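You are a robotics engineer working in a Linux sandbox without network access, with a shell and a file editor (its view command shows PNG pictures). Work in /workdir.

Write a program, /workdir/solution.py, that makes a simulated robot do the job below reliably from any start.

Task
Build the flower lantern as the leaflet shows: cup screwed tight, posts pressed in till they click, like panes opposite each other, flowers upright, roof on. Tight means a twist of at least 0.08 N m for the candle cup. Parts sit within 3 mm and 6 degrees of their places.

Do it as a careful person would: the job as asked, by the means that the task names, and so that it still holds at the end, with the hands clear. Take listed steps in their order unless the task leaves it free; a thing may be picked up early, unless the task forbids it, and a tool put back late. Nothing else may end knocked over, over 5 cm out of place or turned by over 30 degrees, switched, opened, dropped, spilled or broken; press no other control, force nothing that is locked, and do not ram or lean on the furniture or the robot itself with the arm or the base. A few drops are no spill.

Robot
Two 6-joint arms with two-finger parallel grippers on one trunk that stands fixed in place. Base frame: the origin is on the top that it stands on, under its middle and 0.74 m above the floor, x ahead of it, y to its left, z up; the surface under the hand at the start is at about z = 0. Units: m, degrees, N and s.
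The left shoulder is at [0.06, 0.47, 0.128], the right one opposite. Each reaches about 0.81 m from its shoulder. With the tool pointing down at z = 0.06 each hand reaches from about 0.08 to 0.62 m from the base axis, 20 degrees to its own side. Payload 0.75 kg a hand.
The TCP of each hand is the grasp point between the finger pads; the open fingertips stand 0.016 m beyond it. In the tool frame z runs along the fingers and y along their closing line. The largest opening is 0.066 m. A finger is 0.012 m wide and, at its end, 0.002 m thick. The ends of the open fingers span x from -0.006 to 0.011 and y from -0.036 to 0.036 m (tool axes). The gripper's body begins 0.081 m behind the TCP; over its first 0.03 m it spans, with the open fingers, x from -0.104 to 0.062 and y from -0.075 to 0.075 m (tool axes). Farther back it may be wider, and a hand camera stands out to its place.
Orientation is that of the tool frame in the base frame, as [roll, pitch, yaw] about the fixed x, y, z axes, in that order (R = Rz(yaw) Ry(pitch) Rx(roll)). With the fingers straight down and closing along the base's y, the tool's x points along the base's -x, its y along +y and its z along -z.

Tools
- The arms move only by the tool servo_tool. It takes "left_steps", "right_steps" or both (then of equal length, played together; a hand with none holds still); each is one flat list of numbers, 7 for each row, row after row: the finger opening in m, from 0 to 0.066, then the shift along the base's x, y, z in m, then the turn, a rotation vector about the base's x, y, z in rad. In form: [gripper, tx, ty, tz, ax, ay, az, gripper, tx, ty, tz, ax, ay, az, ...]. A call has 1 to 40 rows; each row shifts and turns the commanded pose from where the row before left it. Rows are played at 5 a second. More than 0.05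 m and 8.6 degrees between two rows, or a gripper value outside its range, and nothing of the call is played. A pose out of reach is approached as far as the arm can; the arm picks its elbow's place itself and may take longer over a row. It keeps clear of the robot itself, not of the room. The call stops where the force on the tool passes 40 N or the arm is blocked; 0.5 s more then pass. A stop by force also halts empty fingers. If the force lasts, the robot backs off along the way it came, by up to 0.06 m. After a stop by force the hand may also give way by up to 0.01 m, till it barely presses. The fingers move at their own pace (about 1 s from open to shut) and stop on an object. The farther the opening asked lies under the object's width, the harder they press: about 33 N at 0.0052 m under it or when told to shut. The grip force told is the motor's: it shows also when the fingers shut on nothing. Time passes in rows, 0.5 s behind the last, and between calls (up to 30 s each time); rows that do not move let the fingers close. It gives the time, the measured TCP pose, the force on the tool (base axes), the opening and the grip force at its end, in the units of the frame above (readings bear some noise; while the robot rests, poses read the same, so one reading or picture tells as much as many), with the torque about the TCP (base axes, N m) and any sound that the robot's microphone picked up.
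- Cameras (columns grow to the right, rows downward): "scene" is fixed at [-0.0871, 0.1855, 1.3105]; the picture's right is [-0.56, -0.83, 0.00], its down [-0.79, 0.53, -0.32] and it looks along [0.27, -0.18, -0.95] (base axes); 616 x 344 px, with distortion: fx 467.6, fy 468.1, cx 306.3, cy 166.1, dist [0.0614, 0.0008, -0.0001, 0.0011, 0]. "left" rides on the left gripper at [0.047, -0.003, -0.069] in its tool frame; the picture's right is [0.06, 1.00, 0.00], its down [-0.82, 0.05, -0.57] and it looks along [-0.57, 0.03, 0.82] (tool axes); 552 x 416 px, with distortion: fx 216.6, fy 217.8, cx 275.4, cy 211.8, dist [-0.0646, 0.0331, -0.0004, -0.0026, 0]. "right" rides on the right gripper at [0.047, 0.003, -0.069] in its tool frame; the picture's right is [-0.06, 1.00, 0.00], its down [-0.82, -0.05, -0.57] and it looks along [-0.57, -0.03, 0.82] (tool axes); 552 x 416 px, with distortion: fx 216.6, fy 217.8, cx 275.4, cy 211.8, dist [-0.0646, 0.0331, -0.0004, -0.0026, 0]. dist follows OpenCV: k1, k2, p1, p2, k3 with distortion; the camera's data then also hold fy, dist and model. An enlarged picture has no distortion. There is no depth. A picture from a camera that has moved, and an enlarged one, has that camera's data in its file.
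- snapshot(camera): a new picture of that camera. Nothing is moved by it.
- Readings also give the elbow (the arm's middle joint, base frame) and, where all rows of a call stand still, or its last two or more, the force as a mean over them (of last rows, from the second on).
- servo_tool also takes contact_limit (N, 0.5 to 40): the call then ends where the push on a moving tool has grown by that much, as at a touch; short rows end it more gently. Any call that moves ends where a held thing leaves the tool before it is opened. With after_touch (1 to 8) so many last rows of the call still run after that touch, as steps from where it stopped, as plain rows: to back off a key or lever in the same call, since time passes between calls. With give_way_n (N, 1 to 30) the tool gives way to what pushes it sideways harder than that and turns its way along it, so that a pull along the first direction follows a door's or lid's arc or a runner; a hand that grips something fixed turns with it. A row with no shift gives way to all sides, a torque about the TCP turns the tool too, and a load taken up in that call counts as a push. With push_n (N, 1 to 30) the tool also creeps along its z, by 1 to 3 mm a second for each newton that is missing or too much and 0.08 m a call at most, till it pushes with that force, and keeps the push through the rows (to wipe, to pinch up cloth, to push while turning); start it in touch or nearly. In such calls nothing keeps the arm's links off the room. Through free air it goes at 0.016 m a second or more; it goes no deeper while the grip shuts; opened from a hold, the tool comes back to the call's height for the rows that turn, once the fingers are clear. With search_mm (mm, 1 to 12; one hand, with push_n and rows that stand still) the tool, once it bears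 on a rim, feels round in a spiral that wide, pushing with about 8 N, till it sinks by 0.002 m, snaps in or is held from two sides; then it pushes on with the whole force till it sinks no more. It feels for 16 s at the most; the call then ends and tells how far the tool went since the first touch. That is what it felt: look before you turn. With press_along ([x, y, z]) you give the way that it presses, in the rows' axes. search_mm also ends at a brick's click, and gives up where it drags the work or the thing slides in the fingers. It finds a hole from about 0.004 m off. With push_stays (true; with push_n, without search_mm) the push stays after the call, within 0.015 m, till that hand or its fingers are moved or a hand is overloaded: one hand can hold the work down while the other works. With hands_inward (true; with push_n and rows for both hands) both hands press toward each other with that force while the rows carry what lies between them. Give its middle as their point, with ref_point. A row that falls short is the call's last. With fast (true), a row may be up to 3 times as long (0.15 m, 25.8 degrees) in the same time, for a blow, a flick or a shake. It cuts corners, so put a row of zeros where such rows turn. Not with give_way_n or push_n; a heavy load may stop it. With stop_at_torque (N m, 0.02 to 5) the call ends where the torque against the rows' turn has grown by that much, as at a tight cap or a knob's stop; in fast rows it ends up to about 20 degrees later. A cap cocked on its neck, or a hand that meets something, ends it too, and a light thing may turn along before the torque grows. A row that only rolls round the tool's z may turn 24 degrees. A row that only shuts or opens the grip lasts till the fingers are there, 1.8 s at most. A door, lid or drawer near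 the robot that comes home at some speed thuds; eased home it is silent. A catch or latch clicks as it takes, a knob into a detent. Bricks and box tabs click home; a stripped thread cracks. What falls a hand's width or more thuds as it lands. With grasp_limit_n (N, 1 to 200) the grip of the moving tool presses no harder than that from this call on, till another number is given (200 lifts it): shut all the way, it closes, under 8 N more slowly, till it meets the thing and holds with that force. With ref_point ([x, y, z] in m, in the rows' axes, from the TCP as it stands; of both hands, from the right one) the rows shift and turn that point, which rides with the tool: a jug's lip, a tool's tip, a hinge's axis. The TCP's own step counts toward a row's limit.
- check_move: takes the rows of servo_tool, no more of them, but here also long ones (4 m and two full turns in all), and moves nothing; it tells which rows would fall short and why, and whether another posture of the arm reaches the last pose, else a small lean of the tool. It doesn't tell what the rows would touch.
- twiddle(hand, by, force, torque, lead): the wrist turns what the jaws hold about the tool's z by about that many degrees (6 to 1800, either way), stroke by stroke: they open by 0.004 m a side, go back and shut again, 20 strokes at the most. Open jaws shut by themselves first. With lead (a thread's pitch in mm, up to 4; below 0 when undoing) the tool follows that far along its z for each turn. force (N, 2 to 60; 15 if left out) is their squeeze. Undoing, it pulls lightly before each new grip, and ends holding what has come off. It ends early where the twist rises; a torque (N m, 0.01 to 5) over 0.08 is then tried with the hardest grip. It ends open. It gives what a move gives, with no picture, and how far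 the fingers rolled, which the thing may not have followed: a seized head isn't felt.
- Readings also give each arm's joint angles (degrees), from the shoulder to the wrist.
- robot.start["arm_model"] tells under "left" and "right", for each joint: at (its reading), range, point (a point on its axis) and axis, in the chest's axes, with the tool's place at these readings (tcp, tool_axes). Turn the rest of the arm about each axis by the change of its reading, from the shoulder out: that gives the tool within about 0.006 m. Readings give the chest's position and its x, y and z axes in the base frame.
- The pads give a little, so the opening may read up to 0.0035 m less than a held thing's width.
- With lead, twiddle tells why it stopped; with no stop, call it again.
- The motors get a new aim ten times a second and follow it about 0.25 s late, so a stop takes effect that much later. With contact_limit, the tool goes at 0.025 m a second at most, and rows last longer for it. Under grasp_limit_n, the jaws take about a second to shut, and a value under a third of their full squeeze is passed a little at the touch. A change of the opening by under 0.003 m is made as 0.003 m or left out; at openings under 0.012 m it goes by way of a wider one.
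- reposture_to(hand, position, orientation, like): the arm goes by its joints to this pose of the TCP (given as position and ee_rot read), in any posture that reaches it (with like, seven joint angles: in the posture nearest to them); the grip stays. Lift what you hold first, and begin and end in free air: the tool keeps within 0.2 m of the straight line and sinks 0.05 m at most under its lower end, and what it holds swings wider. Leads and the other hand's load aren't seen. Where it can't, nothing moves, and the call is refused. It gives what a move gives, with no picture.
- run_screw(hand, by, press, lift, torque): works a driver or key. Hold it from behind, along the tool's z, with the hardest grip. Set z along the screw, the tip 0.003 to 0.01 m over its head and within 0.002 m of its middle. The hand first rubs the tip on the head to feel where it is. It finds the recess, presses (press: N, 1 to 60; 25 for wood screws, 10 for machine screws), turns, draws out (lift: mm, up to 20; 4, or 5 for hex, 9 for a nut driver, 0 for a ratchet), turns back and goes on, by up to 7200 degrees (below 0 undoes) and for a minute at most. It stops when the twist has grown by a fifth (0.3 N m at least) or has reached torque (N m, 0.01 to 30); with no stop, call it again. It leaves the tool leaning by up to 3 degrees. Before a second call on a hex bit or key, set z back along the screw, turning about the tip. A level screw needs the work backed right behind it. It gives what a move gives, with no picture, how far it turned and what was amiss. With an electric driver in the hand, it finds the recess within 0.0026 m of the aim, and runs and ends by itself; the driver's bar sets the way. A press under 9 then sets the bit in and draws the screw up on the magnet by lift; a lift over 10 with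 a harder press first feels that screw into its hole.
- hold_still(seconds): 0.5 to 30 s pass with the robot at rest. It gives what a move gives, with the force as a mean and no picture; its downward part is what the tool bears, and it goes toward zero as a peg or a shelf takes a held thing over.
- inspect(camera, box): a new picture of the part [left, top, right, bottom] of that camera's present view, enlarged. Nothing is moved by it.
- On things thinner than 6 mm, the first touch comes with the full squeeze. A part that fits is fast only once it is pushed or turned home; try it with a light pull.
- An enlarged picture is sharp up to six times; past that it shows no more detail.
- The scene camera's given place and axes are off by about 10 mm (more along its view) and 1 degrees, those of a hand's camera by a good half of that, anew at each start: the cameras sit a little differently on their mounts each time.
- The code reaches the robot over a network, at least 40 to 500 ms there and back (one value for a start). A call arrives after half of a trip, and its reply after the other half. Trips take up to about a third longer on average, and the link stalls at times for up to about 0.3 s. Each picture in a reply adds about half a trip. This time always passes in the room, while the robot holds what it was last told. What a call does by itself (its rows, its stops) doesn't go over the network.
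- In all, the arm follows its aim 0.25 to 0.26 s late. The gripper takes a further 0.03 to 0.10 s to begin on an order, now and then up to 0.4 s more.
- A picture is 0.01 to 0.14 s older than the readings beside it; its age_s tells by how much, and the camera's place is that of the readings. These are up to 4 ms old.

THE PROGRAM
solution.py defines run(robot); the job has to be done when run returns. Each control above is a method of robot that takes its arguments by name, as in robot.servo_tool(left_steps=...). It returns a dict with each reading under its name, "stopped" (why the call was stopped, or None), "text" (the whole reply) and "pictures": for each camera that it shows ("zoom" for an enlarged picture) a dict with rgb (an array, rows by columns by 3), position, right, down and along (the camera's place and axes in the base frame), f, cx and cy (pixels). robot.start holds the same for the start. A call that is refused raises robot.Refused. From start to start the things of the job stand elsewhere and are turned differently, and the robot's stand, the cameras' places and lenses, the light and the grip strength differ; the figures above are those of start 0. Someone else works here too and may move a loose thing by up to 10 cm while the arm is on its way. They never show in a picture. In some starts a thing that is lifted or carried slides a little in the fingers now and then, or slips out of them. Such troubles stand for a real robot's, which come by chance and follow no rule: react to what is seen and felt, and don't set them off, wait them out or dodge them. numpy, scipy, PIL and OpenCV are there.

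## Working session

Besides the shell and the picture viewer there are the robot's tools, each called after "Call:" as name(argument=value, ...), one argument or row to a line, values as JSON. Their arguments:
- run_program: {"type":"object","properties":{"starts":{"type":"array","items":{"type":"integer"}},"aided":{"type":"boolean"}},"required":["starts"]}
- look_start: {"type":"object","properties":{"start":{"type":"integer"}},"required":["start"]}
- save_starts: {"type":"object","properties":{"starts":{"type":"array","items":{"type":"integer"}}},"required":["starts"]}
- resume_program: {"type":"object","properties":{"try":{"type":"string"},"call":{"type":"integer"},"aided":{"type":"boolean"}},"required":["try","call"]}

Start 0 reads:
time: 0.0
left_position: [0.3128, 0.1631, 0.2258]
left_ee_rot: [179.4, -0.6, 179.8]
left_ft_force: [0.1, 0.2, -0.2]
left_torque: [0.04, 0.03, -0.01]
left_finger_gap: 0.066
left_grasp_force: 0.1
left_joint angles: [50.4, 8.0, 0.0, 80.3, 0.1, 92.6, 50.2]
left_elbow: [0.1241, 0.3919, 0.417]
right_position: [0.3172, -0.1535, 0.2262]
right_ee_rot: [-179.3, -0.5, -179.7]
right_ft_force: [-0.3, 0.1, -0.6]
right_torque: [0.0, 0.02, 0.02]
right_finger_gap: 0.066
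right_grasp_force: 0.0
right_joint angles: [50.9, 10.1, 0.0, 77.4, 0.0, 93.3, 50.6]
right_elbow: [0.1301, -0.3837, 0.4131]
chest position: [-0.0001, 0.0001, 0.128]
chest axes: [[1.0, 0.0, 0.0], [0.0, 1.0, 0.0], [0.0, 0.0, 1.0]]
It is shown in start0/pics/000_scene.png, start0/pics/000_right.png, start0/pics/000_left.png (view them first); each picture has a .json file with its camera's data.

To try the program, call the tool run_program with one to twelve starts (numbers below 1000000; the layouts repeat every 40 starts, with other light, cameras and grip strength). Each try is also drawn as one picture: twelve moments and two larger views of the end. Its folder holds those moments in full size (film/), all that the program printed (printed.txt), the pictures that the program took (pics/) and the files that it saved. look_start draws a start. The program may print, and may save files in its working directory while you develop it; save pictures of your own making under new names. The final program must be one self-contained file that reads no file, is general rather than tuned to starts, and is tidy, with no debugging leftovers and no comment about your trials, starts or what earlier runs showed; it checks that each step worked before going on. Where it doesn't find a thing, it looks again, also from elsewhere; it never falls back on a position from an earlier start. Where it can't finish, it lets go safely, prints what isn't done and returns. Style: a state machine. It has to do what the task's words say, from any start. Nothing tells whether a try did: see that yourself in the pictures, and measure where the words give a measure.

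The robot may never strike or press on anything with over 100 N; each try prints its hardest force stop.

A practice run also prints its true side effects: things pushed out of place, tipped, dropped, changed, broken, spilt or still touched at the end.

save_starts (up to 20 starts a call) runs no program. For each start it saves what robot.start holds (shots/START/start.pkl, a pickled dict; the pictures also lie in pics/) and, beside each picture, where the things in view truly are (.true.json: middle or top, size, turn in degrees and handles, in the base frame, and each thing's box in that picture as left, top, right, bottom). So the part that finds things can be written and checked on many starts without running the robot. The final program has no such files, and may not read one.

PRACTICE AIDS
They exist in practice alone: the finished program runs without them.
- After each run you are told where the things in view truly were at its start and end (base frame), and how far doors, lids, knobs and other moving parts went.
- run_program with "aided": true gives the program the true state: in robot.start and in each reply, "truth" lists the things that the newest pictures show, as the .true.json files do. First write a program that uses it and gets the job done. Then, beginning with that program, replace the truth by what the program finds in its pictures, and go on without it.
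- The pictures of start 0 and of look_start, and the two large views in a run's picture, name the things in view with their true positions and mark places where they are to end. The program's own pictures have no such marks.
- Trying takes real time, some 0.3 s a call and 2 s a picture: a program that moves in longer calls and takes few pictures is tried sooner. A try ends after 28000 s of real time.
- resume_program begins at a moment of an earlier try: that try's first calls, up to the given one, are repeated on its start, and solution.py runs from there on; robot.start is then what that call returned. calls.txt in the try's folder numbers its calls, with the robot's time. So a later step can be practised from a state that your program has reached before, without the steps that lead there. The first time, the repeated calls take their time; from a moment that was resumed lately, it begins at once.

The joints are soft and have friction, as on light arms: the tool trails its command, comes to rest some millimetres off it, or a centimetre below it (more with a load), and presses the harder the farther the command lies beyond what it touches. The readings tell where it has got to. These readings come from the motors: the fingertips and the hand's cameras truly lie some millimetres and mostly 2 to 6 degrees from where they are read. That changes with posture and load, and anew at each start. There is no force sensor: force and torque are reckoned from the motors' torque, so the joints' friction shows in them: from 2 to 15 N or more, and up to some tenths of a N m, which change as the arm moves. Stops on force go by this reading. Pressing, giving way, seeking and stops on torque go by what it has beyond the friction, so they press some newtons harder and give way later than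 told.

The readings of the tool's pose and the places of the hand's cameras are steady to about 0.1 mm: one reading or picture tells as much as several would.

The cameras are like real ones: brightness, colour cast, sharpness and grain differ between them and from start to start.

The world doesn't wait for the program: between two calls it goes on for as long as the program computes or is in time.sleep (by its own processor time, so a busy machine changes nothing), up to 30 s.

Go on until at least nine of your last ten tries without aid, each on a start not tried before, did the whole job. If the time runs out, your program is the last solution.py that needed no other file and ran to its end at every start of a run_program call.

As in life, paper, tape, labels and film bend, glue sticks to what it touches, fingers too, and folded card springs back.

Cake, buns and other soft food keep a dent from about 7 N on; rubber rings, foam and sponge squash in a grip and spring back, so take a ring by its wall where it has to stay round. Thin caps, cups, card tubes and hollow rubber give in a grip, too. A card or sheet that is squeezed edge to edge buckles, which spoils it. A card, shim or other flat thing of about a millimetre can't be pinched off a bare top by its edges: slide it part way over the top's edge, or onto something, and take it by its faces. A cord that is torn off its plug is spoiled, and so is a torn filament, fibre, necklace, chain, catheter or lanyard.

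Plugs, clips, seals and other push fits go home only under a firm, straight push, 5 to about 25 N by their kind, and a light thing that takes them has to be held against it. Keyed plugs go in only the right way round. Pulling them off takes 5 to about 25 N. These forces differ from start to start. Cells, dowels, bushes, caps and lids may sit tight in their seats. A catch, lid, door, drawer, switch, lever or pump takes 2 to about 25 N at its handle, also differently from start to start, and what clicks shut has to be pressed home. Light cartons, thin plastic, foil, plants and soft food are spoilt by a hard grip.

```bash
cd /workdir; ls -laR . | head -50; cat start0/pics/*.json; nproc; free -g; python3 -V; pip list 2>/dev/null
```

```text
.:
total 16
drwxr-xr-x  4 agent agent 4096 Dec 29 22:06 .
drwxr-xr-x 22 root  root  4096 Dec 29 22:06 ..
drwxr-xr-x  2 agent agent 4096 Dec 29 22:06 pics
drwxr-xr-x  3 agent agent 4096 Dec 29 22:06 start0

./pics:
total 8
drwxr-xr-x 2 agent agent 4096 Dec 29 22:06 .
drwxr-xr-x 4 agent agent 4096 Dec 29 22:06 ..

./start0:
total 12
drwxr-xr-x 3 agent agent 4096 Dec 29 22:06 .
drwxr-xr-x 4 agent agent 4096 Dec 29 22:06 ..
drwxr-xr-x 2 agent agent 4096 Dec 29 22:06 pics

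./start0/pics:
total 1028
drwxr-xr-x 2 agent agent   4096 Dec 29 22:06 .
drwxr-xr-x 3 agent agent   4096 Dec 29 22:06 ..
-rw-r--r-- 1 agent agent    277 Jan  1  1970 000_left.json
-rw-r--r-- 1 agent agent 351157 Jan  1  1970 000_left.png
-rw-r--r-- 1 agent agent    281 Jan  1  1970 000_right.json
-rw-r--r-- 1 agent agent 301719 Jan  1  1970 000_right.png
-rw-r--r-- 1 agent agent    276 Jan  1  1970 000_scene.json
-rw-r--r-- 1 agent agent 372962 Jan  1  1970 000_scene.png
{"position": [0.2667, 0.1601, 0.295], "right": [-0.0552, 0.9984, 0.0099], "down": [0.8229, 0.0399, 0.5668], "along": [0.5655, 0.0394, -0.8238], "f": 216.6, "cx": 275.4, "cy": 211.8, "fy": 217.8, "dist": [-0.0646, 0.0331, -0.0004, -0.0026, 0], "model": "radial", "age_s": 0.044}{"position": [0.2695, -0.1498, 0.2961], "right": [0.0561, 0.9983, -0.0139], "down": [0.8216, -0.0383, 0.5687], "along": [0.5673, -0.0433, -0.8224], "f": 216.6, "cx": 275.4, "cy": 211.8, "fy": 217.8, "dist": [-0.0646, 0.0331, -0.0004, -0.0026, 0], "model": "radial", "age_s": 0.018}{"position": [-0.0871, 0.1855, 1.3105], "right": [-0.5551, -0.8318, 0.0], "down": [-0.7878, 0.5257, -0.321], "along": [0.267, -0.1782, -0.9471], "f": 467.6, "cx": 306.3, "cy": 166.1, "fy": 468.1, "dist": [0.0614, 0.0008, -0.0001, 0.0011, 0], "model": "radial", "age_s": 0.058}2
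               total        used        free      shared  buff/cache   available
Mem:               3           0           3           0           0           3
Swap:              0           0           0
Python 3.13.15
```

View /workdir/start0/pics/000_scene.png

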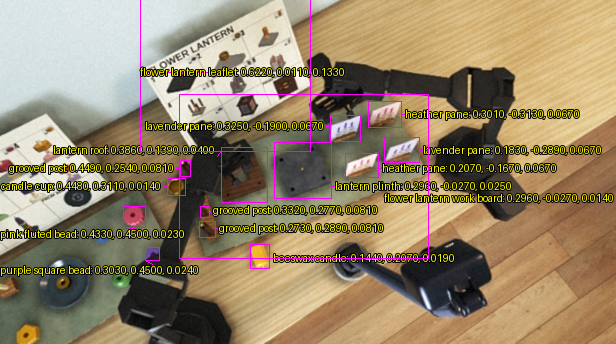

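View /workdir/start0/pics/000_left.png

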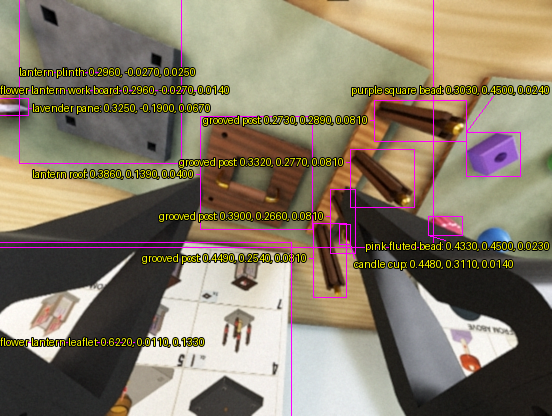

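View /workdir/start0/pics/000_right.png

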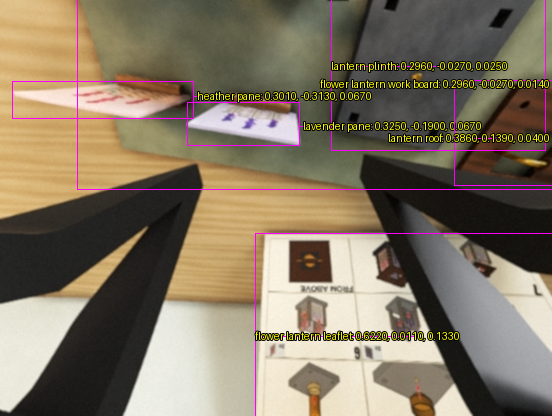

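Call:
save_starts(
  starts=[0,1,2,3,4,5,6,7,8,9,10,11,12,13,14,15,16,17,18,19],
)

```text
shots/0: start.pkl, pics/000_scene.true.json, pics/000_right.true.json, pics/000_left.true.json
shots/1: start.pkl, pics/000_scene.true.json, pics/000_right.true.json, pics/000_left.true.json
shots/2: start.pkl, pics/000_scene.true.json, pics/000_right.true.json, pics/000_left.true.json
shots/3: start.pkl, pics/000_scene.true.json, pics/000_right.true.json, pics/000_left.true.json
shots/4: start.pkl, pics/000_scene.true.json, pics/000_right.true.json, pics/000_left.true.json
shots/5: start.pkl, pics/000_scene.true.json, pics/000_right.true.json, pics/000_left.true.json
shots/6: start.pkl, pics/000_scene.true.json, pics/000_right.true.json, pics/000_left.true.json
shots/7: start.pkl, pics/000_scene.true.json, pics/000_right.true.json, pics/000_left.true.json
shots/8: start.pkl, pics/000_scene.true.json, pics/000_right.true.json, pics/000_left.true.json
shots/9: start.pkl, pics/000_scene.true.json, pics/000_right.true.json, pics/000_left.true.json
shots/10: start.pkl, pics/000_scene.true.json, pics/000_right.true.json, pics/000_left.true.json
shots/11: start.pkl, pics/000_scene.true.json, pics/000_right.true.json, pics/000_left.true.json
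shots/12: start.pkl, pics/000_scene.true.json, pics/000_right.true.json, pics/000_left.true.json
shots/13: start.pkl, pics/000_scene.true.json, pics/000_right.true.json, pics/000_left.true.json
shots/14: start.pkl, pics/000_scene.true.json, pics/000_right.true.json, pics/000_left.true.json
shots/15: start.pkl, pics/000_scene.true.json, pics/000_right.true.json, pics/000_left.true.json
shots/16: start.pkl, pics/000_scene.true.json, pics/000_right.true.json, pics/000_left.true.json
shots/17: start.pkl, pics/000_scene.true.json, pics/000_right.true.json, pics/000_left.true.json
shots/18: start.pkl, pics/000_scene.true.json, pics/000_right.true.json, pics/000_left.true.json
shots/19: start.pkl, pics/000_scene.true.json, pics/000_right.true.json, pics/000_left.true.json
```

Call:
look_start(
  start=1,
)

```text
time: 0.0
left_position: [0.2911, 0.2003, 0.29]
left_ee_rot: [179.4, -0.6, 179.8]
left_ft_force: [-0.8, 0.1, 0.2]
left_torque: [-0.02, 0.01, 0.0]
left_finger_gap: 0.066
left_grasp_force: 0.0
left_joint angles: [49.4, 1.0, 0.0, 76.9, 0.1, 103.0, 49.1]
left_elbow: [0.102, 0.4209, 0.4269]
right_position: [0.3465, -0.0683, 0.2249]
right_ee_rot: [-179.2, -0.5, -179.8]
right_ft_force: [-0.1, -0.6, -0.3]
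right_torque: [0.01, 0.02, 0.0]
right_finger_gap: 0.066
right_grasp_force: 0.0
right_joint angles: [54.5, 30.7, 0.0, 45.9, 0.0, 104.3, 54.3]
right_elbow: [0.1788, -0.3041, 0.355]
chest position: [-0.0001, 0.0001, 0.1279]
chest axes: [[1.0, 0.0, 0.0], [0.0, 1.0, 0.0], [0.0, 0.0, 1.0]]
pictures: runs/002_start1/pics/000_scene.png, runs/002_start1/pics/000_right.png, runs/002_start1/pics/000_left.png
```

```bash
cd /workdir; ls -R shots/0 runs; python3 -c "
import json
d=json.load(open('shots/0/pics/000_scene.true.json'))
print(type(d))
for t in (d if isinstance(d,list) else d.items()): print(t)
"; python3 -c "
import pickle
d=pickle.load(open('/workdir/shots/0/start.pkl','rb'))
for k,v in d.items():
    if k=='pictures':
        for c,p in v.items(): print(c,{a:(b.shape if a=='rgb' else b) for a,b in p.items()})
    else: print(k,':',v)
"
```

```text
runs:
002_start1

runs/002_start1:
pics

runs/002_start1/pics:
000_left.json
000_left.png
000_right.json
000_right.png
000_scene.json
000_scene.png

shots/0:
pics
start.pkl

shots/0/pics:
000_left.json
000_left.png
000_left.true.json
000_right.json
000_right.png
000_right.true.json
000_scene.json
000_scene.png
000_scene.true.json
<class 'dict'>
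('time_s', 0.0)
('things', [{'name': 'lantern plinth', 'centre': [0.296, -0.027, 0.025], 'size': [0.13, 0.13, 0.028], 'yaw': -101.0, 'tilt': 0, 'foot_top_z': [0.011, 0.039], 'box': [274, 142, 331, 198]}, {'name': 'beeswax candle', 'centre': [0.144, 0.207, 0.019], 'size': [0.038, 0.038, 0.064], 'yaw': 78.0, 'tilt': 90, 'foot_top_z': [-0.004, 0.041], 'box': [250, 244, 269, 268]}, {'name': 'lavender pane', 'centre': [0.325, -0.19, 0.067], 'size': [0.087, 0.003, 0.112], 'yaw': -101.0, 'tilt': 0, 'foot_top_z': [0.011, 0.123], 'box': [330, 115, 360, 141]}, {'name': 'heather pane', 'centre': [0.301, -0.313, 0.067], 'size': [0.087, 0.003, 0.112], 'yaw': -101.0, 'tilt': 0, 'foot_top_z': [0.011, 0.123], 'box': [368, 101, 401, 127]}, {'name': 'heather pane', 'centre': [0.207, -0.167, 0.067], 'size': [0.087, 0.003, 0.112], 'yaw': -101.0, 'tilt': 0, 'foot_top_z': [0.011, 0.123], 'box': [345, 153, 378, 177]}, {'name': 'lavender pane', 'centre': [0.183, -0.289, 0.067], 'size': [0.087, 0.003, 0.112], 'yaw': -101.0, 'tilt': 0, 'foot_top_z': [0.011, 0.123], 'box': [384, 137, 419, 162]}, {'name': 'lantern roof', 'centre': [0.386, 0.139, 0.04], 'size': [0.13, 0.13, 0.058], 'yaw': -101.0, 'tilt': 0, 'foot_top_z': [0.011, 0.069], 'box': [221, 147, 267, 202]}, {'name': 'candle cup', 'centre': [0.448, 0.311, 0.014], 'size': [0.046, 0.046, 0.026], 'yaw': 148.0, 'tilt': 3, 'foot_top_z': [-0.001, 0.029], 'box': [167, 178, 185, 195]}, {'name': 'grooved post', 'centre': [0.273, 0.289, 0.081], 'size': [0.016, 0.016, 0.139], 'yaw': -101.0, 'tilt': 0, 'foot_top_z': [0.011, 0.15], 'box': [199, 221, 215, 237]}, {'name': 'grooved post', 'centre': [0.332, 0.277, 0.081], 'size': [0.016, 0.016, 0.139], 'yaw': -101.0, 'tilt': 0, 'foot_top_z': [0.011, 0.15], 'box': [200, 206, 209, 217]}, {'name': 'grooved post',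 'centre': [0.39, 0.266, 0.081], 'size': [0.016, 0.016, 0.139], 'yaw': -101.0, 'tilt': 0, 'foot_top_z': [0.011, 0.15]}, {'name': 'grooved post', 'centre': [0.449, 0.254, 0.081], 'size': [0.016, 0.016, 0.139], 'yaw': -101.0, 'tilt': 0, 'foot_top_z': [0.011, 0.15], 'box': [180, 160, 190, 176]}, {'name': 'flower lantern work board', 'centre': [0.296, -0.027, 0.014], 'size': [0.68, 0.28, 0.027], 'yaw': -101.0, 'tilt': 0, 'foot_top_z': [0.0, 0.027], 'box': [179, 94, 428, 258]}, {'name': 'purple square bead', 'centre': [0.303, 0.45, 0.024], 'size': [0.036, 0.036, 0.026], 'yaw': -42.0, 'tilt': 0, 'foot_top_z': [0.011, 0.037], 'box': [145, 247, 159, 260]}, {'name': 'flower lantern leaflet', 'centre': [0.622, 0.011, 0.133], 'size': [0.42, 0.193, 0.265], 'yaw': -90.0, 'tilt': 0, 'foot_top_z': [0.0, 0.265], 'box': [140, -5, 310, 151]}, {'name': 'pink fluted bead', 'centre': [0.433, 0.45, 0.023], 'size': [0.056, 0.056, 0.024], 'yaw': -90.0, 'tilt': 0, 'foot_top_z': [0.011, 0.035], 'box': [123, 206, 145, 227]}])
stopped : None
text : time: 0.0
left_position: [0.3128, 0.1631, 0.2258]
left_ee_rot: [179.4, -0.6, 179.8]
left_ft_force: [0.1, 0.2, -0.2]
left_torque: [0.04, 0.03, -0.01]
left_finger_gap: 0.066
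left_grasp_force: 0.1
left_joint angles: [50.4, 8.0, 0.0, 80.3, 0.1, 92.6, 50.2]
left_elbow: [0.1241, 0.3919, 0.417]
right_position: [0.3172, -0.1535, 0.2262]
right_ee_rot: [-179.3, -0.5, -179.7]
right_ft_force: [-0.3, 0.1, -0.6]
right_torque: [0.0, 0.02, 0.02]
right_finger_gap: 0.066
right_grasp_force: 0.0
right_joint angles: [50.9, 10.1, 0.0, 77.4, 0.0, 93.3, 50.6]
right_elbow: [0.1301, -0.3837, 0.4131]
chest position: [-0.0001, 0.0001, 0.128]
chest axes: [[1.0, 0.0, 0.0], [0.0, 1.0, 0.0], [0.0, 0.0, 1.0]]
time : 0.0
left_position : [0.3128, 0.1631, 0.2258]
left_ee_rot : [179.4, -0.6, 179.8]
left_ft_force : [0.1, 0.2, -0.2]
left_torque : [0.04, 0.03, -0.01]
left_finger_gap : 0.066
left_grasp_force : 0.1
left_joint angles : [50.4, 8.0, 0.0, 80.3, 0.1, 92.6, 50.2]
left_elbow : [0.1241, 0.3919, 0.417]
right_position : [0.3172, -0.1535, 0.2262]
right_ee_rot : [-179.3, -0.5, -179.7]
right_ft_force : [-0.3, 0.1, -0.6]
right_torque : [0.0, 0.02, 0.02]
right_finger_gap : 0.066
right_grasp_force : 0.0
right_joint angles : [50.9, 10.1, 0.0, 77.4, 0.0, 93.3, 50.6]
right_elbow : [0.1301, -0.3837, 0.4131]
chest position : [-0.0001, 0.0001, 0.128]
chest axes : [[1.0, 0.0, 0.0], [0.0, 1.0, 0.0], [0.0, 0.0, 1.0]]
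scene {'position': array([-0.0871,  0.1855,  1.3105]), 'right': array([-0.5551, -0.8318,  0.    ]), 'down': array([-0.7878,  0.5257, -0.321 ]), 'along': array([ 0.267 , -0.1782, -0.9471]), 'f': 467.6, 'cx': 306.3, 'cy': 166.1, 'fy': 468.1, 'dist': array([ 0.0614,  0.0008, -0.0001,  0.0011,  0.    ]), 'model': 'radial', 'age_s': 0.058, 'rgb': (344, 616, 3)}
right {'position': array([ 0.2695, -0.1498,  0.2961]), 'right': array([ 0.0561,  0.9983, -0.0139]), 'down': array([ 0.8216, -0.0383,  0.5687]), 'along': array([ 0.5673, -0.0433, -0.8224]), 'f': 216.6, 'cx': 275.4, 'cy': 211.8, 'fy': 217.8, 'dist': array([-0.0646,  0.0331, -0.0004, -0.0026,  0.    ]), 'model': 'radial', 'age_s': 0.018, 'rgb': (416, 552, 3)}
left {'position': array([0.2667, 0.1601, 0.295 ]), 'right': array([-0.0552,  0.9984,  0.0099]), 'down': array([0.8229, 0.0399, 0.5668]), 'along': array([ 0.5655,  0.0394, -0.8238]), 'f': 216.6, 'cx': 275.4, 'cy': 211.8, 'fy': 217.8, 'dist': array([-0.0646,  0.0331, -0.0004, -0.0026,  0.    ]), 'model': 'radial', 'age_s': 0.044, 'rgb': (416, 552, 3)}
arm_model : {'left': {'at': [50.45, 8.04, 0.0, 80.3, 0.12, 92.58, 50.21], 'range': [[-175.0, 175.0], [-104.0, 70.0], [0.0, 0.0], [2.0, 178.0], [-175.0, 175.0], [-105.0, 126.0], [-175.0, 175.0]], 'point': [[0.06, 0.47, -0.048], [0.06, 0.47, 0.0], [0.06, 0.47, 0.0], [0.1243, 0.3922, 0.2888], [0.2516, 0.238, 0.2945], [0.3152, 0.161, 0.2974], [0.314, 0.1621, 0.1927]], 'axis': [[0.0, 0.0, -1.0], [0.771, 0.6368, 0.0], [0.0, 0.0, 0.0], [0.771, 0.6368, 0.0], [-0.6366, 0.7707, -0.0289], [0.7711, 0.6368, -0.0021], [0.0119, -0.0111, 0.9999]], 'slides': [False, False, False, False, False, False, False], 'tcp': [0.3129, 0.1632, 0.0977], 'tool_axes': [[-0.9999, 0.0034, 0.0111], [0.0035, 0.9999, 0.0111], [-0.0111, 0.0111, -0.9999]]}, 'right':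 {'at': [50.9, 10.1, 0.0, 77.44, -0.01, 93.34, 50.57], 'range': [[-175.0, 175.0], [-104.0, 70.0], [0.0, 0.0], [2.0, 178.0], [-175.0, 175.0], [-105.0, 126.0], [-175.0, 175.0]], 'point': [[0.06, -0.47, -0.048], [0.06, -0.47, 0.0], [0.06, -0.47, 0.0], [0.1301, -0.3837, 0.2849], [0.2562, -0.2286, 0.2935], [0.3192, -0.1511, 0.2978], [0.3182, -0.1523, 0.1931]], 'axis': [[0.0, 0.0, 1.0], [-0.7761, 0.6306, 0.0], [0.0, 0.0, 0.0], [-0.7761, 0.6306, 0.0], [0.6301, 0.7754, 0.043], [-0.7761, 0.6306, -0.0002], [-0.0095, -0.0121, -0.9999]], 'slides': [False, False, False, False, False, False, False], 'tcp': [0.3173, -0.1535, 0.0981], 'tool_axes': [[-0.9999, -0.0049, 0.0088], [-0.005, 0.9999, -0.012], [-0.0087, -0.0121, -0.9999]]}}
```

View /workdir/runs/002_start1/pics/000_scene.png

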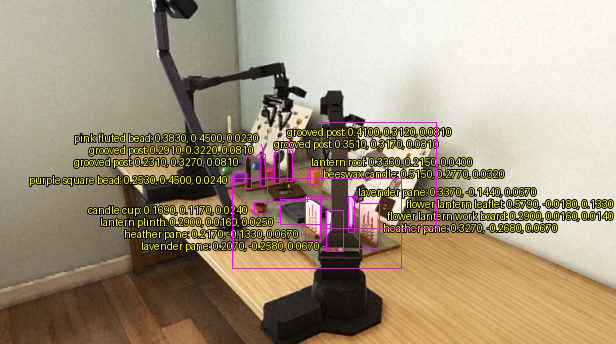

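Call:
save_starts(
  starts=[20,21,22,23,24,25,26,27,28,29,30,31,32,33,34,35,36,37,38,39],
)

```text
shots/20: start.pkl, pics/000_scene.true.json, pics/000_right.true.json, pics/000_left.true.json
shots/21: start.pkl, pics/000_scene.true.json, pics/000_right.true.json, pics/000_left.true.json
shots/22: start.pkl, pics/000_scene.true.json, pics/000_right.true.json, pics/000_left.true.json
shots/23: start.pkl, pics/000_scene.true.json, pics/000_right.true.json, pics/000_left.true.json
shots/24: start.pkl, pics/000_scene.true.json, pics/000_right.true.json, pics/000_left.true.json
shots/25: start.pkl, pics/000_scene.true.json, pics/000_right.true.json, pics/000_left.true.json
shots/26: start.pkl, pics/000_scene.true.json, pics/000_right.true.json, pics/000_left.true.json
shots/27: start.pkl, pics/000_scene.true.json, pics/000_right.true.json, pics/000_left.true.json
shots/28: start.pkl, pics/000_scene.true.json, pics/000_right.true.json, pics/000_left.true.json
shots/29: start.pkl, pics/000_scene.true.json, pics/000_right.true.json, pics/000_left.true.json
shots/30: start.pkl, pics/000_scene.true.json, pics/000_right.true.json, pics/000_left.true.json
shots/31: start.pkl, pics/000_scene.true.json, pics/000_right.true.json, pics/000_left.true.json
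shots/32: start.pkl, pics/000_scene.true.json, pics/000_right.true.json, pics/000_left.true.json
shots/33: start.pkl, pics/000_scene.true.json, pics/000_right.true.json, pics/000_left.true.json
shots/34: start.pkl, pics/000_scene.true.json, pics/000_right.true.json, pics/000_left.true.json
shots/35: start.pkl, pics/000_scene.true.json, pics/000_right.true.json, pics/000_left.true.json
shots/36: start.pkl, pics/000_scene.true.json, pics/000_right.true.json, pics/000_left.true.json
shots/37: start.pkl, pics/000_scene.true.json, pics/000_right.true.json, pics/000_left.true.json
shots/38: start.pkl, pics/000_scene.true.json, pics/000_right.true.json, pics/000_left.true.json
shots/39: start.pkl, pics/000_scene.true.json, pics/000_right.true.json, pics/000_left.true.json
```

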